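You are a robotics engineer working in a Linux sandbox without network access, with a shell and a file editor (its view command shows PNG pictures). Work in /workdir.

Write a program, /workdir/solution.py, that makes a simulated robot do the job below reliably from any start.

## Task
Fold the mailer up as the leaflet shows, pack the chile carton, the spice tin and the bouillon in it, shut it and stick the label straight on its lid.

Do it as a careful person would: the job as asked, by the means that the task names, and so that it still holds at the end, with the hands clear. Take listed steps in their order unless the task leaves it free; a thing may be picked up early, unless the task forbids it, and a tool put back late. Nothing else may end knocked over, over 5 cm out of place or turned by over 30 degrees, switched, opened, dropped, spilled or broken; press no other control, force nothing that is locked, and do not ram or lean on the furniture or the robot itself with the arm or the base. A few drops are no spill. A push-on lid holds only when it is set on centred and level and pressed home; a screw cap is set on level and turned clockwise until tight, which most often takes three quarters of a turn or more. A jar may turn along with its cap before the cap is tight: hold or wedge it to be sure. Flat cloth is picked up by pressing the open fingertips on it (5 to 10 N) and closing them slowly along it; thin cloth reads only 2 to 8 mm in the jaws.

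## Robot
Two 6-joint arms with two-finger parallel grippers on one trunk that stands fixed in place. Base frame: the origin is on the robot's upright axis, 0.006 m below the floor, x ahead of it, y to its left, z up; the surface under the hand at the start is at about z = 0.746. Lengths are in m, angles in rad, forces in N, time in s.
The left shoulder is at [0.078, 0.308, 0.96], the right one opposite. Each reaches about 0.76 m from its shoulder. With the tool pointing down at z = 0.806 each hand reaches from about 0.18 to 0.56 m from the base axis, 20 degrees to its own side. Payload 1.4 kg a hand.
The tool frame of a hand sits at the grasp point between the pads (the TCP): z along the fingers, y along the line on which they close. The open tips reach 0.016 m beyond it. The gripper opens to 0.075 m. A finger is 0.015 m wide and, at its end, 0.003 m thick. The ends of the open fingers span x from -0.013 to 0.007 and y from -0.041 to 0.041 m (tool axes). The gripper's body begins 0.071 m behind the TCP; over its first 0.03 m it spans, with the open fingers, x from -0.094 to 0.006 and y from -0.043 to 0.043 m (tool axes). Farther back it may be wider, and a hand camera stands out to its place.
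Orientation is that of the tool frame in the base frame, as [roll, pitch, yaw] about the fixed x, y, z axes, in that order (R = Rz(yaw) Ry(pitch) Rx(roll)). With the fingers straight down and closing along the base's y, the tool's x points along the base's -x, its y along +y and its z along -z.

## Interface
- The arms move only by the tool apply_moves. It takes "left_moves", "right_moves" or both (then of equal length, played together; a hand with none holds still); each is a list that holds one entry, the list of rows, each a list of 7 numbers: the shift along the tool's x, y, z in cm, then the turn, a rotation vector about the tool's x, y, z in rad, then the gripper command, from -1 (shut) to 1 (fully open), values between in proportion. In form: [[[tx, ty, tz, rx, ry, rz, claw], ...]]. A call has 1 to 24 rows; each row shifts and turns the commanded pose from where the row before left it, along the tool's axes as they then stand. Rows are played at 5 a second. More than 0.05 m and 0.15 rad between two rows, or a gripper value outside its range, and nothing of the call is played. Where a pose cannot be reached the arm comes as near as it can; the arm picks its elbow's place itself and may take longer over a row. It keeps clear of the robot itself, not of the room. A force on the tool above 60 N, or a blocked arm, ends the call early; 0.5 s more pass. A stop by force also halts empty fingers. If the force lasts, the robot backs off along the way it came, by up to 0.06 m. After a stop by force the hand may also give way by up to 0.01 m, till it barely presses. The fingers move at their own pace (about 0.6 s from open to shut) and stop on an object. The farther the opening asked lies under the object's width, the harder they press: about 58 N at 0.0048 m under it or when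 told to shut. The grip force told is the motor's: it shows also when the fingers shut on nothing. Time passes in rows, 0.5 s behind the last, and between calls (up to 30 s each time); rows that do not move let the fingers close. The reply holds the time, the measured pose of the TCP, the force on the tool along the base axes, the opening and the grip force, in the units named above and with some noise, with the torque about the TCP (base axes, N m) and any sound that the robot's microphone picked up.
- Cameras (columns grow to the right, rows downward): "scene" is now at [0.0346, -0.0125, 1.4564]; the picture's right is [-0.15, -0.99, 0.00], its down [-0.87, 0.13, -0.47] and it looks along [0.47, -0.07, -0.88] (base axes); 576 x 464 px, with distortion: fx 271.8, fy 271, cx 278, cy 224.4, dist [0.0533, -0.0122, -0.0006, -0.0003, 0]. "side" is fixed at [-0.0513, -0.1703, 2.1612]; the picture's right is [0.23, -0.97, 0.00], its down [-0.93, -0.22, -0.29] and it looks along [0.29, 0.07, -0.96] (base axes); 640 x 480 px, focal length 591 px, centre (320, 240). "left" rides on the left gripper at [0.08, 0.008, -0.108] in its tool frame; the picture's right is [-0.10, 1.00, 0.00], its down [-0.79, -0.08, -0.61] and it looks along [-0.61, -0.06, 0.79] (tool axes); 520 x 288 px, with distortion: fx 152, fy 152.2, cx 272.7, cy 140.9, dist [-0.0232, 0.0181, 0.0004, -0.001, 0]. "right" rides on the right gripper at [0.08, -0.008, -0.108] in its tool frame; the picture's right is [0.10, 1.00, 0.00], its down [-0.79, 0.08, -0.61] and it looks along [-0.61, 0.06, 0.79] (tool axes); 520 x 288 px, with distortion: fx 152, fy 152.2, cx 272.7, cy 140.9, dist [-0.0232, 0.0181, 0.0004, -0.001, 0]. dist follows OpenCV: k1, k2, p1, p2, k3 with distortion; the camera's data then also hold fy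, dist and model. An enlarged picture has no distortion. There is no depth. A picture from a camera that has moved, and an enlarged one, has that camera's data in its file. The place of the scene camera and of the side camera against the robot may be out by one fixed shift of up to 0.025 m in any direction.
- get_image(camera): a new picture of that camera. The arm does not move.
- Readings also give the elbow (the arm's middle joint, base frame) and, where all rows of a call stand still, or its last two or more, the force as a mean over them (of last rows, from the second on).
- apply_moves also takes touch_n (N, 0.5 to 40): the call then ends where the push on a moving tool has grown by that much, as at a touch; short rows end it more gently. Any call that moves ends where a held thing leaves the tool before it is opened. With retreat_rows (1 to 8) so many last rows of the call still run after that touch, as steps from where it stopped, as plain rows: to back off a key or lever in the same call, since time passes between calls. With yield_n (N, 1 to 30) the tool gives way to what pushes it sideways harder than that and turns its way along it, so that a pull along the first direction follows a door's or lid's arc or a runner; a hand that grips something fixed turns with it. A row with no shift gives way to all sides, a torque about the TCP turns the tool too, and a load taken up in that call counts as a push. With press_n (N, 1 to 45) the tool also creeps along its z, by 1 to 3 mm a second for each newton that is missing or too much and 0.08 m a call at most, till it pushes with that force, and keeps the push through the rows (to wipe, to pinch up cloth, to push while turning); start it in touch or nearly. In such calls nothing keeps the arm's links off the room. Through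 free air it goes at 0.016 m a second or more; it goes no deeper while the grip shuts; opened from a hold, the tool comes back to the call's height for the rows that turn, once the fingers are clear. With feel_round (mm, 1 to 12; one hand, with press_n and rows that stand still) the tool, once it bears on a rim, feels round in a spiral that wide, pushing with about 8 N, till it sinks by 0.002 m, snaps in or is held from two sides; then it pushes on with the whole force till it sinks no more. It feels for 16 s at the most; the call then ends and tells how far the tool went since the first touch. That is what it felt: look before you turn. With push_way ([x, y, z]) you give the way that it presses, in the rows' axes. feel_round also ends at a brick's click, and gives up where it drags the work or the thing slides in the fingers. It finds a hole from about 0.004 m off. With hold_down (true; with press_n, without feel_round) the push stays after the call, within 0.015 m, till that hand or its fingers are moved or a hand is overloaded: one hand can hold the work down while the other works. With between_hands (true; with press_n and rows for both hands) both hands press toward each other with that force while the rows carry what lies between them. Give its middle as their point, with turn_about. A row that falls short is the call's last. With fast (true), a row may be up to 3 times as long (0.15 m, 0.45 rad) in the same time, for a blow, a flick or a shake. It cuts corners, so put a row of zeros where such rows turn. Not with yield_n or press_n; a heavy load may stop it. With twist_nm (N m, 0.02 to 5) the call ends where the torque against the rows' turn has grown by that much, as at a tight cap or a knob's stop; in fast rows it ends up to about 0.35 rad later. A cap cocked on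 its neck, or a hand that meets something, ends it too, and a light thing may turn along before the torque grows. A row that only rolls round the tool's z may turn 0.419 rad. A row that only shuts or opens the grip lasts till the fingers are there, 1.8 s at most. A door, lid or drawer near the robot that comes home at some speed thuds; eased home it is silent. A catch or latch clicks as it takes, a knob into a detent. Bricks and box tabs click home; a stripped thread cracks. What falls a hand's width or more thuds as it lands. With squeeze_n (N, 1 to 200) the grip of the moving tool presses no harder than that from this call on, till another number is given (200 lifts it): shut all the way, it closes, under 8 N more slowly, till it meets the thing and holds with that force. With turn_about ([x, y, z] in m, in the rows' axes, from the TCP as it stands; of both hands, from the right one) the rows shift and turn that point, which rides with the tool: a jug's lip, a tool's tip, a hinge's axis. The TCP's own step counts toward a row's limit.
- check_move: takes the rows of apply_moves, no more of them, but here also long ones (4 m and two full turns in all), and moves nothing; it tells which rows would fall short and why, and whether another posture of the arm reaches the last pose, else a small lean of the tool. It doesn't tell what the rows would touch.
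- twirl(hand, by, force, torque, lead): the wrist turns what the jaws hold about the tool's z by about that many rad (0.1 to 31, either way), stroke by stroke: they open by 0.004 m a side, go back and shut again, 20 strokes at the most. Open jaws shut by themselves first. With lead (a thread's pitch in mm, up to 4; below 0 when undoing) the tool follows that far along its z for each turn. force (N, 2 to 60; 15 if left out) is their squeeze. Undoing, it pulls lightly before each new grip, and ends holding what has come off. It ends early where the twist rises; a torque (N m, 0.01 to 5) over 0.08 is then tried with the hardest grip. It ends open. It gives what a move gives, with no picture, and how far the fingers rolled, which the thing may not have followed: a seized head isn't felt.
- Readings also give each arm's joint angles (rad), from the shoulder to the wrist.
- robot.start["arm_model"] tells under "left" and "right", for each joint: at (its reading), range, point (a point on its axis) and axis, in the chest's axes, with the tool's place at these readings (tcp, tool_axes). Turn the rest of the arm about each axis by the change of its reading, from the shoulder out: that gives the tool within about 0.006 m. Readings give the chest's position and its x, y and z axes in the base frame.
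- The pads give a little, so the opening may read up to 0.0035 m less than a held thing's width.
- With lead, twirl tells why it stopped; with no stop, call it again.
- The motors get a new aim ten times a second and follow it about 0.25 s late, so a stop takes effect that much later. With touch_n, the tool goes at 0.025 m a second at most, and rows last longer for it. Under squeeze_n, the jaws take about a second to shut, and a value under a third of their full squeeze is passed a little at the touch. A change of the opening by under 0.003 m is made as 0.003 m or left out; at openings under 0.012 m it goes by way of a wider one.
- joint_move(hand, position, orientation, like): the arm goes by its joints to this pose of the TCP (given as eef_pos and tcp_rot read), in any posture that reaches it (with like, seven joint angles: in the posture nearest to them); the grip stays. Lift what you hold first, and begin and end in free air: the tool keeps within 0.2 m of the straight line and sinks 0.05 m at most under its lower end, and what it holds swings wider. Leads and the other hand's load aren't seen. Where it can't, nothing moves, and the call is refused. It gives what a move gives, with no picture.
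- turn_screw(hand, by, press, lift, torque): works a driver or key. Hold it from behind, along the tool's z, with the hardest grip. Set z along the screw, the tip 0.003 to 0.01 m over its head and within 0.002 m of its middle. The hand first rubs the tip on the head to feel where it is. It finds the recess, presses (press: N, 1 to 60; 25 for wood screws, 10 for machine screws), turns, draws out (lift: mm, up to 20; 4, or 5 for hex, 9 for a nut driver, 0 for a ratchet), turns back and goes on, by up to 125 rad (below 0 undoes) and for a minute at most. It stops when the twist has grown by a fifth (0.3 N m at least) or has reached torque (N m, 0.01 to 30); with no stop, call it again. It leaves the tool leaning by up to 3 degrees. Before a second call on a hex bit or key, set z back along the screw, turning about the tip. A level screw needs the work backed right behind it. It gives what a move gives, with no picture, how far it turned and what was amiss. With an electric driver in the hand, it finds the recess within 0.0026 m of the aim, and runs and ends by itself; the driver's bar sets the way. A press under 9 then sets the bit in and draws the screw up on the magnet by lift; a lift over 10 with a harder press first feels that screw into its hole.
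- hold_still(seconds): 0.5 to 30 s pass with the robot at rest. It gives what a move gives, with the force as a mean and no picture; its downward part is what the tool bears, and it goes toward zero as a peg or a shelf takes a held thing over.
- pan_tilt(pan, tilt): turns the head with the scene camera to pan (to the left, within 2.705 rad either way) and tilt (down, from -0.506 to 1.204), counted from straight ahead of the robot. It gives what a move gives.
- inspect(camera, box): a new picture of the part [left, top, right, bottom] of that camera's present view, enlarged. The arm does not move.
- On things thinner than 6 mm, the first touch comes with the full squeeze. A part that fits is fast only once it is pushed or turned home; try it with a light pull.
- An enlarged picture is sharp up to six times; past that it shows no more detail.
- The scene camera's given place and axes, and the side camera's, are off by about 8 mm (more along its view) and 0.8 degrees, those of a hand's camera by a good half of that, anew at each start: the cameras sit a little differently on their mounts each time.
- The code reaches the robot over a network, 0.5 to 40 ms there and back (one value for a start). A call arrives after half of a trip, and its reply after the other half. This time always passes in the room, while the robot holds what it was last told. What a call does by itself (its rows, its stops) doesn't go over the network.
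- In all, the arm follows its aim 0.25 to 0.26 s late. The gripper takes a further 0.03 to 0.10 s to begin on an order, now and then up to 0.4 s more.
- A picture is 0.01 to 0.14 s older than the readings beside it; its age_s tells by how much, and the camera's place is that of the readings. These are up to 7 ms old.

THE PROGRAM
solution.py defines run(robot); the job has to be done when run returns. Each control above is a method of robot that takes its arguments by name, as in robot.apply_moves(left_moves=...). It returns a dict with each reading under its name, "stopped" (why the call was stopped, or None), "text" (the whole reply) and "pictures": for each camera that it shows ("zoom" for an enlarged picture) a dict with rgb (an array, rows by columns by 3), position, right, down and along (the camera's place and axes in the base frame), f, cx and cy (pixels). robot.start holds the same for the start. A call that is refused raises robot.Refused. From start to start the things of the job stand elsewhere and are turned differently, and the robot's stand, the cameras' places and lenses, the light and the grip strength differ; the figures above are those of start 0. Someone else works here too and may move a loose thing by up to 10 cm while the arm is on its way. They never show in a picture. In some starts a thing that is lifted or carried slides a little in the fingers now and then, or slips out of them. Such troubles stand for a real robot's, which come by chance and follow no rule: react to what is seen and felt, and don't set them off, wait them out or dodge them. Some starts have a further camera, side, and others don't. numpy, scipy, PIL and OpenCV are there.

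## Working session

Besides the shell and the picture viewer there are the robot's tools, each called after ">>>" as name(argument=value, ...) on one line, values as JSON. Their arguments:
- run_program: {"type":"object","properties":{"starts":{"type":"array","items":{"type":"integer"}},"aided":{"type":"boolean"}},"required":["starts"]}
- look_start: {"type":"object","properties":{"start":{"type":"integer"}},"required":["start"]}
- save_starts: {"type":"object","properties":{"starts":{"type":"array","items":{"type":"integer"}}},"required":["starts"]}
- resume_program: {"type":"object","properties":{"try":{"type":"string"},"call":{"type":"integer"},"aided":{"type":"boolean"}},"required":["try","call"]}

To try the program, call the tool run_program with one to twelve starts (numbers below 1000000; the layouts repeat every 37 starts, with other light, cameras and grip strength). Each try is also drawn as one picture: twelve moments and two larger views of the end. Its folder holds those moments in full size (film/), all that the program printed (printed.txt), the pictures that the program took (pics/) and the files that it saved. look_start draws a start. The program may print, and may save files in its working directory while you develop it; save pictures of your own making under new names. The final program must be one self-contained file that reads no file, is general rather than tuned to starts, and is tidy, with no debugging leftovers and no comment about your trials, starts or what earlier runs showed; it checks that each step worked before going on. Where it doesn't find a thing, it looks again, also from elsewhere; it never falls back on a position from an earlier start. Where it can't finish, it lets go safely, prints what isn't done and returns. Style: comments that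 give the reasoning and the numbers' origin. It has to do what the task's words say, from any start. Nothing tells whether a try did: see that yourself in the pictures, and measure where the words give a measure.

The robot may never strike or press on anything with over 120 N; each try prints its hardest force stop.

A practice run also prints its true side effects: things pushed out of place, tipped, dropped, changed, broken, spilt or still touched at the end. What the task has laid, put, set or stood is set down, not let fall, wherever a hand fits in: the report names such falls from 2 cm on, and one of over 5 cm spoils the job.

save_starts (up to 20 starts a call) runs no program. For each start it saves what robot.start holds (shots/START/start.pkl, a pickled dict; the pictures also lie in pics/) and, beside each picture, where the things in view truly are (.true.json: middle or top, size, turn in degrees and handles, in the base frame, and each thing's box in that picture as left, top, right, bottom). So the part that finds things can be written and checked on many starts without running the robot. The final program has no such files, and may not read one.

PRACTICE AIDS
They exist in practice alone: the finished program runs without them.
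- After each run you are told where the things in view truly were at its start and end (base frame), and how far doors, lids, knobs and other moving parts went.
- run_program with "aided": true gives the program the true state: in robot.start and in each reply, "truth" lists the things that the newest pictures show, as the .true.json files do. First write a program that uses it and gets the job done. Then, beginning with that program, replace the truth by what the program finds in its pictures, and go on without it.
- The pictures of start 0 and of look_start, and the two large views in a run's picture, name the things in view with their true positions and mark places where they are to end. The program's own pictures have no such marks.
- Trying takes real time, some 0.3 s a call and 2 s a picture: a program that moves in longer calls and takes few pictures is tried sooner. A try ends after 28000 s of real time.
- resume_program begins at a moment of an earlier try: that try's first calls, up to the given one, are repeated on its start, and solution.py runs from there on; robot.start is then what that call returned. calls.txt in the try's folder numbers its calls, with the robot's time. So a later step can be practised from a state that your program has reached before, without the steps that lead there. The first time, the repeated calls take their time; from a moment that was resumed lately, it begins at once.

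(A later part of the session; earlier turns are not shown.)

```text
truly, at the start (base frame, m): mailer middle [0.323, 0.05, 0.733], turned -109.0 degrees; chile carton middle [0.702, 0.245, 0.741], turned 44.0 degrees; mailer inside top [0.327, 0.049, 0.735], turned -109.0 degrees; spice tin middle [0.459, 0.337, 0.74], turned -64.0 degrees; bouillon middle [0.259, -0.247, 0.74], turned 8.0 degrees; label middle [0.449, -0.305, 0.807], turned -80.0 degrees; mailer right outer wall middle [0.278, -0.077, 0.733], turned to 0.0 degrees (shut 90.0, open 0.0); mailer right wall top middle [0.266, -0.11, 0.733], turned to 0.0 degrees (shut 90.0, open 0.0); mailer right inner wall middle [0.255, -0.143, 0.733], turned to 0.0 degrees (shut 90.0, open 0.0); mailer right front ear middle [0.188, -0.04, 0.733], turned to -0.0 degrees (shut 90.0, open 0.0); mailer right back ear middle [0.371, -0.105, 0.733], turned to 0.0 degrees (shut 90.0, open 0.0); mailer front wall middle [0.231, 0.083, 0.733], turned to 0.0 degrees (shut 90.0, open 0.0); mailer back wall middle [0.416, 0.017, 0.733], turned to -0.0 degrees (shut 90.0, open 0.0); mailer right lid wing middle [0.469, -0.124, 0.733], turned to 0.0 degrees (shut 90.0, open 0.0); mailer lid middle [0.506, -0.015, 0.733], turned to -0.0 degrees (shut 90.0, open 0.0); mailer left inner wall middle [0.391, 0.242, 0.733], turned to 0.0 degrees (shut 90.0, open 0.0)
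truly, at the end (base frame, m): mailer middle [0.395, 0.045, 0.733], turned -92.0 degrees; chile carton middle [0.702, 0.245, 0.741], turned 44.0 degrees; mailer inside top [0.399, 0.045, 0.735], turned -92.0 degrees; spice tin middle [0.429, 0.413, 0.74], turned 17.0 degrees; bouillon middle [0.259, -0.247, 0.74], turned 8.0 degrees; label middle [0.449, -0.305, 0.807], turned -80.0 degrees; label feeder middle [0.481, -0.299, 0.769], turned -80.0 degrees; mailer left front ear middle [0.319, 0.176, 0.761], turned to -10.2 degrees (shut 90.0, open 0.0); mailer left inner wall middle [0.401, 0.249, 0.734], turned to 0.5 degrees (shut 90.0, open 0.0); mailer left wall top middle [0.4, 0.214, 0.733], turned to 0.4 degrees (shut 90.0, open 0.0); mailer right inner wall middle [0.389, -0.159, 0.734], turned to 0.5 degrees (shut 90.0, open 0.0); mailer left outer wall middle [0.399, 0.18, 0.733], turned to -0.0 degrees (shut 90.0, open 0.0); mailer right wall top middle [0.39, -0.125, 0.733], turned to 0.3 degrees (shut 90.0, open 0.0); mailer right front ear middle [0.311, -0.082, 0.761], turned to -10.2 degrees (shut 90.0, open 0.0); mailer right outer wall middle [0.391, -0.09, 0.733], turned to 0.0 degrees (shut 90.0, open 0.0); mailer left back ear middle [0.493, 0.172, 0.744], turned to 0.1 degrees (shut 90.0, open 0.0)
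truly, parts that move: mailer right outer wall turns from 90 (shut) to 0 (open) degrees: 0 at the start, 0 to 3.4 on the way, 0 at the end; mailer right wall top turns from 90 (shut) to 0 (open) degrees: 0 at the start, 0 to 1.5 on the way, 0.3 at the end; mailer right inner wall turns from 90 (shut) to 0 (open) degrees: 0 at the start, 0 to 1.2 on the way, 0.5 at the end; mailer right front ear turns from 90 (shut) to 0 (open) degrees: -0 at the start, -27.8 to -0 on the way, -10.2 at the end; mailer right back ear turns from 90 (shut) to 0 (open) degrees: 0 at the start, 0 to 11.6 on the way, 0.6 at the end; mailer front wall turns from 90 (shut) to 0 (open) degrees: 0 at the start, 0 to 146.4 on the way, 73.7 at the end; mailer back wall turns from 90 (shut) to 0 (open) degrees: -0 at the start, -0 to 25.7 on the way, 21.2 at the end; mailer right lid wing turns from 90 (shut) to 0 (open) degrees: 0 at the start, 0 to 0 on the way, 0 at the end

start 21: the program ran to its end; ended at 1337 s after 681 calls; force stops 0; side effects: bouillon was let fall 2 cm into its place; picture: runs/082_start21/film.png
truly, at the start (base frame, m): mailer middle [0.472, -0.179, 0.751], turned -35.0 degrees; chile carton middle [0.587, 0.249, 0.758], turned 72.0 degrees; mailer inside top [0.475, -0.176, 0.752], turned -35.0 degrees; spice tin middle [0.358, 0.077, 0.758], turned -148.0 degrees; bouillon middle [0.275, -0.533, 0.757], turned 30.0 degrees; label middle [0.367, -0.599, 0.824], turned -93.0 degrees; mailer left front ear middle [0.31, -0.184, 0.751], turned to -0.0 degrees (shut 90.0, open 0.0); mailer front wall middle [0.416, -0.259, 0.751], turned to 0.0 degrees (shut 90.0, open 0.0); mailer left outer wall middle [0.362, -0.101, 0.751], turned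 to 0.0 degrees (shut 90.0, open 0.0); mailer left wall top middle [0.333, -0.082, 0.751], turned to 0.0 degrees (shut 90.0, open 0.0); mailer left inner wall middle [0.305, -0.062, 0.751], turned to 0.0 degrees (shut 90.0, open 0.0); mailer right front ear middle [0.523, -0.332, 0.751], turned to -0.0 degrees (shut 90.0, open 0.0); mailer left back ear middle [0.421, -0.025, 0.751], turned to 0.0 degrees (shut 90.0, open 0.0); mailer back wall middle [0.528, -0.098, 0.751], turned to -0.0 degrees (shut 90.0, open 0.0); mailer right outer wall middle [0.583, -0.256, 0.751], turned to 0.0 degrees (shut 90.0, open 0.0); mailer right wall top middle [0.611, -0.276, 0.751], turned to 0.0 degrees (shut 90.0, open 0.0)
truly, at the end (base frame, m): mailer middle [0.391, -0.003, 0.751], turned -78.0 degrees; chile carton middle [0.388, 0.053, 0.761], turned 12.0 degrees; mailer inside top [0.395, -0.003, 0.752], turned -78.0 degrees; spice tin middle [0.412, -0.002, 0.761], turned -169.0 degrees; bouillon middle [0.428, -0.051, 0.76], turned 12.0 degrees; label middle [0.391, -0.021, 0.813], turned -78.0 degrees; mailer left wall top middle [0.37, 0.095, 0.815], turned to 79.7 degrees (shut 90.0, open 0.0); label feeder middle [0.4, -0.601, 0.787], turned -93.0 degrees; mailer left outer wall middle [0.369, 0.098, 0.783], turned to 89.7 degrees (shut 90.0, open 0.0); mailer left inner wall middle [0.371, 0.091, 0.784], turned to 99.5 degrees (shut 90.0, open 0.0); mailer left front ear middle [0.334, 0.087, 0.782], turned to 89.6 degrees (shut 90.0, open 0.0); mailer left back ear middle [0.405, 0.102, 0.781], turned to 89.6 degrees (shut 90.0, open 0.0); mailer left lid wing middle [0.372, 0.086, 0.788], turned to 92.3 degrees (shut 90.0, open 0.0); mailer right wall top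 middle [0.412, -0.101, 0.815], turned to 80.4 degrees (shut 90.0, open 0.0); mailer right outer wall middle [0.413, -0.105, 0.783], turned to 89.6 degrees (shut 90.0, open 0.0); mailer right inner wall middle [0.412, -0.098, 0.784], turned to 98.8 degrees (shut 90.0, open 0.0)
truly, parts that move: mailer left front ear turns from 90 (shut) to 0 (open) degrees: -0 at the start, -26.4 to 159.9 on the way, 89.6 at the end; mailer front wall turns from 90 (shut) to 0 (open) degrees: 0 at the start, 0 to 145.9 on the way, 89.3 at the end; mailer left outer wall turns from 90 (shut) to 0 (open) degrees: 0 at the start, -0.2 to 90.4 on the way, 89.7 at the end; mailer left wall top turns from 90 (shut) to 0 (open) degrees: 0 at the start, 0 to 98.1 on the way, 79.7 at the end; mailer left inner wall turns from 90 (shut) to 0 (open) degrees: 0 at the start, 0 to 108.5 on the way, 99.5 at the end; mailer right front ear turns from 90 (shut) to 0 (open) degrees: -0 at the start, -26.4 to 164.8 on the way, 89.6 at the end; mailer left back ear turns from 90 (shut) to 0 (open) degrees: 0 at the start, -13.8 to 156.3 on the way, 89.6 at the end; mailer back wall turns from 90 (shut) to 0 (open) degrees: -0 at the start, -0 to 142.5 on the way, 91.1 at the end

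start 23: the program ran to its end; ended at 868 s after 481 calls; force stops 0; side effects: none; picture: runs/082_start23/film.png
truly, at the start (base frame, m): mailer middle [0.355, -0.019, 0.742], turned -105.0 degrees; chile carton middle [0.556, 0.24, 0.749], turned -11.0 degrees; mailer inside top [0.359, -0.02, 0.743], turned -105.0 degrees; spice tin middle [0.421, 0.327, 0.749], turned -164.0 degrees; bouillon middle [0.315, -0.383, 0.748], turned -107.0 degrees; label middle [0.44, -0.399, 0.815], turned -66.0 degrees; mailer left front ear middle [0.296, 0.132, 0.742], turned to -0.0 degrees (shut 90.0, open 0.0); mailer left outer wall middle [0.391, 0.111, 0.742], turned to 0.0 degrees (shut 90.0, open 0.0); mailer left wall top middle [0.4, 0.145, 0.742], turned to 0.0 degrees (shut 90.0, open 0.0); mailer left inner wall middle [0.409, 0.178, 0.742], turned to 0.0 degrees (shut 90.0, open 0.0); mailer right outer wall middle [0.319, -0.149, 0.742], turned to 0.0 degrees (shut 90.0, open 0.0); mailer right wall top middle [0.31, -0.183, 0.742], turned to 0.0 degrees (shut 90.0, open 0.0); mailer front wall middle [0.261, 0.007, 0.742], turned to 0.0 degrees (shut 90.0, open 0.0); mailer right inner wall middle [0.301, -0.216, 0.742], turned to 0.0 degrees (shut 90.0, open 0.0); mailer right front ear middle [0.228, -0.118, 0.742], turned to -0.0 degrees (shut 90.0, open 0.0); mailer right back ear middle [0.414, -0.17, 0.742], turned to 0.0 degrees (shut 90.0, open 0.0)
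truly, at the end (base frame, m): mailer middle [0.416, 0.043, 0.742], turned -84.0 degrees; chile carton middle [0.543, 0.386, 0.749], turned 10.0 degrees; mailer inside top [0.42, 0.043, 0.743], turned -84.0 degrees; spice tin middle [0.36, 0.377, 0.749], turned -137.0 degrees; bouillon middle [0.315, -0.383, 0.748], turned -107.0 degrees; label middle [0.44, -0.399, 0.815], turned -66.0 degrees; label feeder middle [0.47, -0.386, 0.778], turned -66.0 degrees; mailer left inner wall middle [0.395, 0.246, 0.744], turned to 0.8 degrees (shut 90.0, open 0.0); mailer left wall top middle [0.399, 0.212, 0.742], turned to 1.0 degrees (shut 90.0, open 0.0); mailer left lid wing middle [0.504, 0.168, 0.867], turned to 5.4 degrees (shut 90.0, open 0.0); mailer left front ear middle [0.367, 0.136, 0.774], turned to 93.2 degrees (shut 90.0, open 0.0); mailer left outer wall middle [0.402, 0.177, 0.742], turned to 0.6 degrees (shut 90.0, open 0.0); mailer left back ear middle [0.452, 0.146, 0.779], turned to 90.6 degrees (shut 90.0, open 0.0); mailer right inner wall middle [0.437, -0.161, 0.743], turned to 1.2 degrees (shut 90.0, open 0.0); mailer right wall top middle [0.434, -0.126, 0.742], turned to 1.1 degrees (shut 90.0, open 0.0); mailer right front ear middle [0.387, -0.06, 0.774], turned to 92.4 degrees (shut 90.0, open 0.0)
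truly, parts that move: mailer left front ear turns from 90 (shut) to 0 (open) degrees: -0 at the start, -14 to 162.6 on the way, 93.2 at the end; mailer left outer wall turns from 90 (shut) to 0 (open) degrees: 0 at the start, -0.6 to 4.4 on the way, 0.6 at the end; mailer left wall top turns from 90 (shut) to 0 (open) degrees: 0 at the start, 0 to 1 on the way, 1 at the end; mailer left inner wall turns from 90 (shut) to 0 (open) degrees: 0 at the start, 0 to 0.8 on the way, 0.8 at the end; mailer right outer wall turns from 90 (shut) to 0 (open) degrees: 0 at the start, -0.1 to 2.3 on the way, 0.1 at the end; mailer right wall top turns from 90 (shut) to 0 (open) degrees: 0 at the start, 0 to 2.4 on the way, 1.1 at the end; mailer front wall turns from 90 (shut) to 0 (open) degrees: 0 at the start, 0 to 141.6 on the way, 84.9 at the end; mailer right inner wall turns from 90 (shut) to 0 (open) degrees: 0 at the start, 0 to 2 on the way, 1.2 at the end

start 25: the program ran to its end; ended at 806 s after 533 calls; force stops 0; side effects: none; picture: runs/082_start25/film.png
truly, at the start (base frame, m): mailer middle [0.301, 0.156, 0.737], turned -76.0 degrees; chile carton middle [0.51, 0.419, 0.744], turned 38.0 degrees; mailer inside top [0.305, 0.157, 0.738], turned -76.0 degrees; spice tin middle [0.313, 0.478, 0.744], turned 11.0 degrees; bouillon middle [0.412, -0.332, 0.743], turned -95.0 degrees; label middle [0.545, -0.155, 0.81], turned -40.0 degrees; mailer left outer wall middle [0.27, 0.287, 0.737], turned to 0.0 degrees (shut 90.0, open 0.0); mailer left wall top middle [0.262, 0.321, 0.737], turned to 0.0 degrees (shut 90.0, open 0.0); mailer left back ear middle [0.365, 0.305, 0.737], turned to 0.0 degrees (shut 90.0, open 0.0);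 mailer left inner wall middle [0.254, 0.354, 0.737], turned to 0.0 degrees (shut 90.0, open 0.0); mailer left front ear middle [0.177, 0.259, 0.737], turned to -0.0 degrees (shut 90.0, open 0.0); mailer back wall middle [0.397, 0.179, 0.737], turned to -0.0 degrees (shut 90.0, open 0.0); mailer left lid wing middle [0.465, 0.314, 0.737], turned to 0.0 degrees (shut 90.0, open 0.0); mailer front wall middle [0.206, 0.133, 0.737], turned to 0.0 degrees (shut 90.0, open 0.0); mailer lid middle [0.491, 0.201, 0.737], turned to -0.0 degrees (shut 90.0, open 0.0); mailer right outer wall middle [0.333, 0.025, 0.737], turned to 0.0 degrees (shut 90.0, open 0.0)
truly, at the end (base frame, m): mailer middle [0.396, 0.156, 0.737], turned -91.0 degrees; chile carton middle [0.556, 0.521, 0.744], turned -6.0 degrees; mailer inside top [0.4, 0.156, 0.738], turned -91.0 degrees; spice tin middle [0.313, 0.478, 0.744], turned 11.0 degrees; bouillon middle [0.412, -0.332, 0.743], turned -95.0 degrees; label middle [0.545, -0.155, 0.81], turned -40.0 degrees; mailer left front ear middle [0.32, 0.287, 0.764], turned to -8.3 degrees (shut 90.0, open 0.0); mailer left inner wall middle [0.401, 0.36, 0.737], turned to 0.4 degrees (shut 90.0, open 0.0); mailer left wall top middle [0.4, 0.326, 0.737], turned to 0.4 degrees (shut 90.0, open 0.0); mailer left outer wall middle [0.399, 0.291, 0.737], turned to 0.0 degrees (shut 90.0, open 0.0); mailer front wall middle [0.32, 0.157, 0.767], turned to 72.4 degrees (shut 90.0, open 0.0); mailer left back ear middle [0.496, 0.283, 0.737], turned to 0.0 degrees (shut 90.0, open 0.0); mailer back wall middle [0.494, 0.153, 0.737], turned to -0.0 degrees (shut 90.0, open 0.0); mailer left lid wing middle [0.595, 0.267, 0.737], turned to 0.0 degrees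 (shut 90.0, open 0.0); mailer right front ear middle [0.314, 0.028, 0.764], turned to -8.3 degrees (shut 90.0, open 0.0); mailer right inner wall middle [0.392, -0.048, 0.737], turned to 0.3 degrees (shut 90.0, open 0.0)
truly, parts that move: mailer left outer wall turns from 90 (shut) to 0 (open) degrees: 0 at the start, 0 to 2 on the way, 0 at the end; mailer left wall top turns from 90 (shut) to 0 (open) degrees: 0 at the start, 0 to 0.6 on the way, 0.4 at the end; mailer left back ear turns from 90 (shut) to 0 (open) degrees: 0 at the start, 0 to 0.1 on the way, 0 at the end; mailer left inner wall turns from 90 (shut) to 0 (open) degrees: 0 at the start, 0 to 0.5 on the way, 0.4 at the end; mailer left front ear turns from 90 (shut) to 0 (open) degrees: -0 at the start, -20.3 to -0 on the way, -8.3 at the end; mailer back wall turns from 90 (shut) to 0 (open) degrees: -0 at the start, -0.1 to -0 on the way, -0 at the end; mailer left lid wing turns from 90 (shut) to 0 (open) degrees: 0 at the start, 0 to 0 on the way, 0 at the end; mailer front wall turns from 90 (shut) to 0 (open) degrees: 0 at the start, 0 to 143.7 on the way, 72.4 at the end

start 26: the program ran to its end; ended at 1512 s after 687 calls; force stops 0; side effects: none; picture: runs/082_start26/film.png
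truly, at the start (base frame, m): mailer middle [0.365, -0.021, 0.74], turned -47.0 degrees; chile carton middle [0.57, 0.318, 0.748], turned 170.0 degrees; mailer inside top [0.368, -0.019, 0.742], turned -47.0 degrees; spice tin middle [0.334, 0.288, 0.747], turned 146.0 degrees; bouillon middle [0.266, -0.206, 0.747], turned 60.0 degrees; label middle [0.242, -0.361, 0.814], turned -98.0 degrees; mailer left back ear middle [0.348, 0.14, 0.74], turned to 0.0 degrees (shut 90.0, open 0.0); mailer left lid wing middle [0.43, 0.197, 0.74], turned to 0.0 degrees (shut 90.0, open 0.0); mailer left outer wall middle [0.273, 0.078, 0.74], turned to 0.0 degrees (shut 90.0, open 0.0); mailer left wall top middle [0.25, 0.103, 0.74], turned to 0.0 degrees (shut 90.0, open 0.0); mailer left inner wall middle [0.226, 0.128, 0.74], turned to 0.0 degrees (shut 90.0, open 0.0); mailer back wall middle [0.437, 0.046, 0.74], turned to -0.0 degrees (shut 90.0, open 0.0); mailer lid middle [0.508, 0.111, 0.74], turned to 0.0 degrees (shut 90.0, open 0.0); mailer front wall middle [0.294, -0.088, 0.74], turned to 0.0 degrees (shut 90.0, open 0.0); mailer right front ear middle [0.383, -0.182, 0.74], turned to -0.0 degrees (shut 90.0, open 0.0); mailer left front ear middle [0.206, 0.008, 0.74], turned to -0.0 degrees (shut 90.0, open 0.0)
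truly, at the end (base frame, m): mailer middle [0.404, 0.019, 0.74], turned -74.0 degrees; chile carton middle [0.403, 0.076, 0.751], turned -165.0 degrees; mailer inside top [0.408, 0.02, 0.742], turned -74.0 degrees; spice tin middle [0.408, 0.019, 0.75], turned -165.0 degrees; bouillon middle [0.432, -0.038, 0.75], turned -166.0 degrees; label middle [0.242, -0.361, 0.814], turned -98.0 degrees; label feeder middle [0.275, -0.366, 0.776], turned -98.0 degrees; mailer left wall top middle [0.377, 0.115, 0.804], turned to 80.4 degrees (shut 90.0, open 0.0); mailer left outer wall middle [0.376, 0.118, 0.772], turned to 89.6 degrees (shut 90.0, open 0.0); mailer left lid wing middle [0.376, 0.106, 0.786], turned to 89.6 degrees (shut 90.0, open 0.0); mailer left front ear middle [0.342, 0.105, 0.77], turned to 89.6 degrees (shut 90.0, open 0.0); mailer left inner wall middle [0.378, 0.111, 0.773], turned to 98.9 degrees (shut 90.0, open 0.0); mailer left back ear middle [0.411, 0.125, 0.77], turned to 89.6 degrees (shut 90.0, open 0.0); mailer right front ear middle [0.396, -0.088, 0.77], turned to 89.6 degrees (shut 90.0, open 0.0); mailer right wall top middle [0.431, -0.078, 0.804], turned to 80.5 degrees (shut 90.0, open 0.0); mailer right lid wing middle [0.426, -0.07, 0.786], turned to 92.2 degrees (shut 90.0, open 0.0)
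truly, parts that move: mailer left back ear turns from 90 (shut) to 0 (open) degrees: 0 at the start, -17.9 to 155 on the way, 89.6 at the end; mailer left lid wing turns from 90 (shut) to 0 (open) degrees: 0 at the start, 0 to 151.5 on the way, 89.6 at the end; mailer left outer wall turns from 90 (shut) to 0 (open) degrees: 0 at the start, 0 to 90.4 on the way, 89.6 at the end; mailer left wall top turns from 90 (shut) to 0 (open) degrees: 0 at the start, 0 to 99.1 on the way, 80.4 at the end; mailer left inner wall turns from 90 (shut) to 0 (open) degrees: 0 at the start, 0 to 109.2 on the way, 98.9 at the end; mailer back wall turns from 90 (shut) to 0 (open) degrees: -0 at the start, -0 to 91.2 on the way, 91.1 at the end; mailer lid turns from 90 (shut) to 0 (open) degrees: 0 at the start, -8.4 to 86.6 on the way, 83.1 at the end; mailer front wall turns from 90 (shut) to 0 (open) degrees: 0 at the start, 0 to 145.3 on the way, 89.9 at the end

start 28: the program ran to its end; ended at 998 s after 544 calls; force stops 0; side effects: none; picture: runs/082_start28/film.png
truly, at the start (base frame, m): mailer middle [0.306, -0.034, 0.732], turned -51.0 degrees; chile carton middle [0.315, 0.368, 0.739], turned 85.0 degrees; mailer inside top [0.309, -0.031, 0.733], turned -51.0 degrees; spice tin middle [0.229, 0.258, 0.739], turned 162.0 degrees; bouillon middle [0.24, -0.261, 0.738], turned -97.0 degrees; label middle [0.425, -0.355, 0.806], turned -48.0 degrees; mailer left back ear middle [0.3, 0.128, 0.732], turned to 0.0 degrees (shut 90.0, open 0.0); mailer back wall middle [0.383, 0.028, 0.732], turned to -0.0 degrees (shut 90.0, open 0.0); mailer left outer wall middle [0.222, 0.071, 0.732], turned to 0.0 degrees (shut 90.0, open 0.0); mailer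 left lid wing middle [0.386, 0.179, 0.732], turned to 0.0 degrees (shut 90.0, open 0.0); mailer left wall top middle [0.2, 0.098, 0.732], turned to 0.0 degrees (shut 90.0, open 0.0); mailer left inner wall middle [0.178, 0.125, 0.732], turned to 0.0 degrees (shut 90.0, open 0.0); mailer lid middle [0.458, 0.088, 0.732], turned to 0.0 degrees (shut 90.0, open 0.0); mailer right front ear middle [0.312, -0.196, 0.732], turned to -0.0 degrees (shut 90.0, open 0.0); mailer left front ear middle [0.149, 0.007, 0.732], turned to -0.0 degrees (shut 90.0, open 0.0); mailer front wall middle [0.23, -0.095, 0.732], turned to 0.0 degrees (shut 90.0, open 0.0)
truly, at the end (base frame, m): mailer middle [0.409, 0.126, 0.732], turned -83.0 degrees; chile carton middle [0.388, 0.532, 0.739], turned 6.0 degrees; mailer inside top [0.413, 0.127, 0.733], turned -83.0 degrees; spice tin middle [0.256, 0.499, 0.739], turned -104.0 degrees; bouillon middle [0.24, -0.261, 0.738], turned -97.0 degrees; label middle [0.425, -0.355, 0.806], turned -48.0 degrees; mailer left inner wall middle [0.384, 0.329, 0.734], turned to 0.8 degrees (shut 90.0, open 0.0); label feeder middle [0.449, -0.333, 0.768], turned -48.0 degrees; mailer left lid wing middle [0.49, 0.252, 0.858], turned to 4.5 degrees (shut 90.0, open 0.0); mailer left front ear middle [0.359, 0.218, 0.764], turned to 95.8 degrees (shut 90.0, open 0.0); mailer left wall top middle [0.388, 0.295, 0.733], turned to 1.0 degrees (shut 90.0, open 0.0); mailer left outer wall middle [0.393, 0.26, 0.732], turned to 0.5 degrees (shut 90.0, open 0.0); mailer left back ear middle [0.441, 0.23, 0.769], turned to 90.5 degrees (shut 90.0, open 0.0); mailer front wall middle [0.341, 0.118, 0.763], turned to 86.9 degrees (shut 90.0, open 0.0);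 mailer lid middle [0.506, 0.138, 0.856], turned to 0.1 degrees (shut 90.0, open 0.0); mailer tuck flap middle [0.528, 0.141, 0.946], turned to 0.0 degrees (shut 90.0, open 0.0)
truly, parts that move: mailer left back ear turns from 90 (shut) to 0 (open) degrees: 0 at the start, -17.9 to 158.6 on the way, 90.5 at the end; mailer back wall turns from 90 (shut) to 0 (open) degrees: -0 at the start, -0 to 144 on the way, 76 at the end; mailer left outer wall turns from 90 (shut) to 0 (open) degrees: 0 at the start, -0.4 to 4.1 on the way, 0.5 at the end; mailer left lid wing turns from 90 (shut) to 0 (open) degrees: 0 at the start, 0 to 9.6 on the way, 4.5 at the end; mailer left wall top turns from 90 (shut) to 0 (open) degrees: 0 at the start, 0 to 1 on the way, 1 at the end; mailer left inner wall turns from 90 (shut) to 0 (open) degrees: 0 at the start, 0 to 0.8 on the way, 0.8 at the end; mailer lid turns from 90 (shut) to 0 (open) degrees: 0 at the start, 0 to 5.5 on the way, 0.1 at the end; mailer right front ear turns from 90 (shut) to 0 (open) degrees: -0 at the start, -23.3 to 159.1 on the way, 74.7 at the end

start 33: the program ran to its end; ended at 314 s after 364 calls; force stops 0; side effects: none; picture: runs/082_start33/film.png
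truly, at the start (base frame, m): mailer middle [0.257, 0.107, 0.747], turned -87.0 degrees; chile carton middle [0.297, 0.568, 0.754], turned -107.0 degrees; mailer inside top [0.261, 0.107, 0.748], turned -87.0 degrees; spice tin middle [0.222, 0.402, 0.754], turned -86.0 degrees; bouillon middle [0.3, -0.209, 0.753], turned 1.0 degrees; label middle [0.448, -0.101, 0.821], turned -102.0 degrees; mailer right outer wall middle [0.263, -0.028, 0.747], turned to 0.0 degrees (shut 90.0, open 0.0); mailer right wall top middle [0.265, -0.063, 0.747], turned to 0.0 degrees (shut 90.0, open 0.0); mailer left inner wall middle [0.247, 0.311, 0.747], turned to 0.0 degrees (shut 90.0, open 0.0); mailer left wall top middle [0.249, 0.277, 0.747], turned to 0.0 degrees (shut 90.0, open 0.0); mailer left back ear middle [0.347, 0.241, 0.747], turned to 0.0 degrees (shut 90.0, open 0.0); mailer left outer wall middle [0.251, 0.242, 0.747], turned to 0.0 degrees (shut 90.0, open 0.0); mailer right back ear middle [0.36, -0.018, 0.747], turned to 0.0 degrees (shut 90.0, open 0.0); mailer right inner wall middle [0.267, -0.097, 0.747], turned to 0.0 degrees (shut 90.0, open 0.0); mailer right front ear middle [0.167, -0.027, 0.747], turned to -0.0 degrees (shut 90.0, open 0.0); mailer back wall middle [0.355, 0.112, 0.747], turned to -0.0 degrees (shut 90.0, open 0.0)
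truly, at the end (base frame, m): mailer middle [0.257, 0.107, 0.747], turned -87.0 degrees; chile carton middle [0.297, 0.568, 0.754], turned -107.0 degrees; mailer inside top [0.261, 0.107, 0.748], turned -87.0 degrees; spice tin middle [0.222, 0.402, 0.754], turned -86.0 degrees; bouillon middle [0.3, -0.209, 0.753], turned 1.0 degrees; label middle [0.448, -0.101, 0.821], turned -102.0 degrees; mailer left inner wall middle [0.247, 0.311, 0.747], turned to 0.0 degrees (shut 90.0, open 0.0); mailer left wall top middle [0.249, 0.277, 0.747], turned to 0.0 degrees (shut 90.0, open 0.0); mailer left back ear middle [0.347, 0.241, 0.747], turned to 0.0 degrees (shut 90.0, open 0.0); mailer left outer wall middle [0.251, 0.242, 0.747], turned to 0.0 degrees (shut 90.0, open 0.0); mailer left lid wing middle [0.447, 0.232, 0.747], turned to 0.0 degrees (shut 90.0, open 0.0); mailer left front ear middle [0.154, 0.232, 0.747], turned to -0.0 degrees (shut 90.0, open 0.0); mailer back wall middle [0.355, 0.112, 0.747], turned to -0.0 degrees (shut 90.0, open 0.0); mailer right inner wall middle [0.267, -0.097, 0.747], turned to 0.0 degrees (shut 90.0, open 0.0); mailer lid middle [0.451, 0.116, 0.747], turned to -0.0 degrees (shut 90.0, open 0.0); label feeder middle [0.481, -0.108, 0.783], turned -102.0 degrees
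truly, parts that move: mailer right outer wall turns from 90 (shut) to 0 (open) degrees: 0 at the start, 0 to 0 on the way, 0 at the end; mailer right wall top turns from 90 (shut) to 0 (open) degrees: 0 at the start, 0 to 0 on the way, 0 at the end; mailer left inner wall turns from 90 (shut) to 0 (open) degrees: 0 at the start, 0 to 0 on the way, 0 at the end; mailer left wall top turns from 90 (shut) to 0 (open) degrees: 0 at the start, 0 to 0 on the way, 0 at the end; mailer left back ear turns from 90 (shut) to 0 (open) degrees: 0 at the start, 0 to 0 on the way, 0 at the end; mailer left outer wall turns from 90 (shut) to 0 (open) degrees: 0 at the start, 0 to 0 on the way, 0 at the end; mailer right back ear turns from 90 (shut) to 0 (open) degrees: 0 at the start, 0 to 0 on the way, 0 at the end; mailer right inner wall turns from 90 (shut) to 0 (open) degrees: 0 at the start, 0 to 0 on the way, 0 at the end

start 34: the program ran to its end; ended at 1361 s after 668 calls; force stops 0; side effects: none; picture: runs/082_start34/film.png
truly, at the start (base frame, m): mailer middle [0.271, 0.0, 0.736], turned -124.0 degrees; chile carton middle [0.261, 0.404, 0.744], turned 169.0 degrees; mailer inside top [0.274, -0.002, 0.738], turned -124.0 degrees; spice tin middle [0.36, 0.296, 0.743], turned 112.0 degrees; bouillon middle [0.281, -0.265, 0.743], turned -102.0 degrees; label middle [0.424, -0.329, 0.81], turned -126.0 degrees; mailer left inner wall middle [0.384, 0.17, 0.736], turned to 0.0 degrees (shut 90.0, open 0.0); mailer left wall top middle [0.365, 0.141, 0.736], turned to 0.0 degrees (shut 90.0, open 0.0); mailer right back ear middle [0.279, -0.162, 0.736], turned to 0.0 degrees (shut 90.0, open 0.0); mailer left outer wall middle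 [0.346, 0.112, 0.736], turned to 0.0 degrees (shut 90.0, open 0.0); mailer left front ear middle [0.263, 0.161, 0.736], turned to -0.0 degrees (shut 90.0, open 0.0); mailer back wall middle [0.353, -0.055, 0.736], turned to -0.0 degrees (shut 90.0, open 0.0); mailer right lid wing middle [0.37, -0.205, 0.736], turned to 0.0 degrees (shut 90.0, open 0.0); mailer right outer wall middle [0.196, -0.112, 0.736], turned to 0.0 degrees (shut 90.0, open 0.0); mailer lid middle [0.433, -0.108, 0.736], turned to -0.0 degrees (shut 90.0, open 0.0); mailer right wall top middle [0.177, -0.141, 0.736], turned to 0.0 degrees (shut 90.0, open 0.0)
truly, at the end (base frame, m): mailer middle [0.382, -0.001, 0.736], turned -88.0 degrees; chile carton middle [0.382, 0.059, 0.747], turned -179.0 degrees; mailer inside top [0.386, -0.001, 0.738], turned -88.0 degrees; spice tin middle [0.392, 0.0, 0.746], turned -178.0 degrees; label middle [0.379, -0.013, 0.799], turned -87.0 degrees; label feeder middle [0.451, -0.349, 0.772], turned -126.0 degrees; mailer right wall top middle [0.387, -0.101, 0.8], turned to 79.6 degrees (shut 90.0, open 0.0); mailer left wall top middle [0.378, 0.099, 0.8], turned to 80.4 degrees (shut 90.0, open 0.0); mailer right outer wall middle [0.387, -0.105, 0.768], turned to 89.7 degrees (shut 90.0, open 0.0); mailer left front ear middle [0.341, 0.097, 0.767], turned to 89.6 degrees (shut 90.0, open 0.0); mailer left outer wall middle [0.378, 0.102, 0.768], turned to 89.6 degrees (shut 90.0, open 0.0); mailer right inner wall middle [0.387, -0.098, 0.77], turned to 99.6 degrees (shut 90.0, open 0.0); mailer right lid wing middle [0.386, -0.094, 0.774], turned to 89.1 degrees (shut 90.0, open 0.0); mailer left inner wall middle [0.378, 0.095, 0.77], turned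 to 98.8 degrees (shut 90.0, open 0.0); mailer left lid wing middle [0.378, 0.09, 0.774], turned to 92.6 degrees (shut 90.0, open 0.0); mailer left back ear middle [0.414, 0.1, 0.766], turned to 89.6 degrees (shut 90.0, open 0.0)
truly, parts that move: mailer left inner wall turns from 90 (shut) to 0 (open) degrees: 0 at the start, 0 to 109.7 on the way, 98.8 at the end; mailer left wall top turns from 90 (shut) to 0 (open) degrees: 0 at the start, 0 to 98.3 on the way, 80.4 at the end; mailer right back ear turns from 90 (shut) to 0 (open) degrees: 0 at the start, -8.1 to 153.1 on the way, 89.6 at the end; mailer left outer wall turns from 90 (shut) to 0 (open) degrees: 0 at the start, 0 to 90.4 on the way, 89.6 at the end; mailer left front ear turns from 90 (shut) to 0 (open) degrees: -0 at the start, -22.6 to 168.5 on the way, 89.6 at the end; mailer back wall turns from 90 (shut) to 0 (open) degrees: -0 at the start, -0 to 139.9 on the way, 91.2 at the end; mailer right lid wing turns from 90 (shut) to 0 (open) degrees: 0 at the start, 0 to 147.1 on the way, 89.1 at the end; mailer right outer wall turns from 90 (shut) to 0 (open) degrees: 0 at the start, -0.1 to 90.5 on the way, 89.7 at the end

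start 35: the program ran to its end; ended at 925 s after 514 calls; force stops 0; side effects: none; picture: runs/082_start35/film.png
truly, at the start (base frame, m): mailer middle [0.319, -0.077, 0.732], turned -129.0 degrees; chile carton middle [0.525, 0.228, 0.74], turned -115.0 degrees; mailer inside top [0.322, -0.079, 0.734], turned -129.0 degrees; spice tin middle [0.315, 0.189, 0.739], turned 25.0 degrees; bouillon middle [0.526, -0.418, 0.739], turned 47.0 degrees; label middle [0.338, -0.52, 0.806], turned -81.0 degrees; label feeder middle [0.371, -0.515, 0.768], turned -81.0 degrees; mailer front wall middle [0.243, -0.015, 0.732], turned to 0.0 degrees (shut 90.0, open 0.0); mailer left front ear middle [0.326, 0.085, 0.732], turned to -0.0 degrees (shut 90.0, open 0.0); mailer left outer wall middle [0.404, 0.028, 0.732], turned to 0.0 degrees (shut 90.0, open 0.0); mailer left wall top middle [0.426, 0.055, 0.732], turned to 0.0 degrees (shut 90.0, open 0.0); mailer left inner wall middle [0.448, 0.082, 0.732], turned to 0.0 degrees (shut 90.0, open 0.0); mailer right front ear middle [0.162, -0.117, 0.732], turned to -0.0 degrees (shut 90.0, open 0.0); mailer left back ear middle [0.476, -0.037, 0.732], turned to 0.0 degrees (shut 90.0, open 0.0); mailer back wall middle [0.395, -0.139, 0.732], turned to -0.0 degrees (shut 90.0, open 0.0); mailer right outer wall middle [0.234, -0.182, 0.732], turned to 0.0 degrees (shut 90.0, open 0.0)
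truly, at the end (base frame, m): mailer middle [0.391, -0.058, 0.732], turned -86.0 degrees; chile carton middle [0.525, 0.228, 0.74], turned -115.0 degrees; mailer inside top [0.395, -0.058, 0.734], turned -86.0 degrees; spice tin middle [0.331, 0.277, 0.739], turned -35.0 degrees; bouillon middle [0.526, -0.418, 0.739], turned 47.0 degrees; label middle [0.338, -0.52, 0.806], turned -81.0 degrees; label feeder middle [0.371, -0.515, 0.768], turned -81.0 degrees; mailer right inner wall middle [0.404, -0.262, 0.733], turned to 0.9 degrees (shut 90.0, open 0.0); mailer right wall top middle [0.402, -0.228, 0.733], turned to 0.7 degrees (shut 90.0, open 0.0); mailer right front ear middle [0.359, -0.156, 0.764], turned to 97.8 degrees (shut 90.0, open 0.0); mailer right lid wing middle [0.491, -0.167, 0.859], turned to 0.8 degrees (shut 90.0, open 0.0); mailer right outer wall middle [0.4, -0.193, 0.733], turned to 0.0 degrees (shut 90.0, open 0.0); mailer right back ear middle [0.442, -0.157, 0.769], turned to 86.7 degrees (shut 90.0, open 0.0); mailer left inner wall middle [0.377, 0.146, 0.734], turned to 0.7 degrees (shut 90.0, open 0.0); mailer left wall top middle [0.379, 0.111, 0.733], turned to 0.9 degrees (shut 90.0, open 0.0); mailer front wall middle [0.323, -0.063, 0.764], turned to 86.9 degrees (shut 90.0, open 0.0)
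truly, parts that move: mailer front wall turns from 90 (shut) to 0 (open) degrees: 0 at the start, 0 to 144.8 on the way, 86.9 at the end; mailer left front ear turns from 90 (shut) to 0 (open) degrees: -0 at the start, -23.4 to 161.9 on the way, 92.6 at the end; mailer left outer wall turns from 90 (shut) to 0 (open) degrees: 0 at the start, 0 to 4.2 on the way, 0.5 at the end; mailer left wall top turns from 90 (shut) to 0 (open) degrees: 0 at the start, 0 to 0.9 on the way, 0.9 at the end; mailer left inner wall turns from 90 (shut) to 0 (open) degrees: 0 at the start, 0 to 0.7 on the way, 0.7 at the end; mailer right front ear turns from 90 (shut) to 0 (open) degrees: -0 at the start, -23.4 to 170.6 on the way, 97.8 at the end; mailer left back ear turns from 90 (shut) to 0 (open) degrees: 0 at the start, -15.1 to 156.3 on the way, 89.2 at the end; mailer back wall turns from 90 (shut) to 0 (open) degrees: -0 at the start, -0 to 107.3 on the way, 75.7 at the end
```

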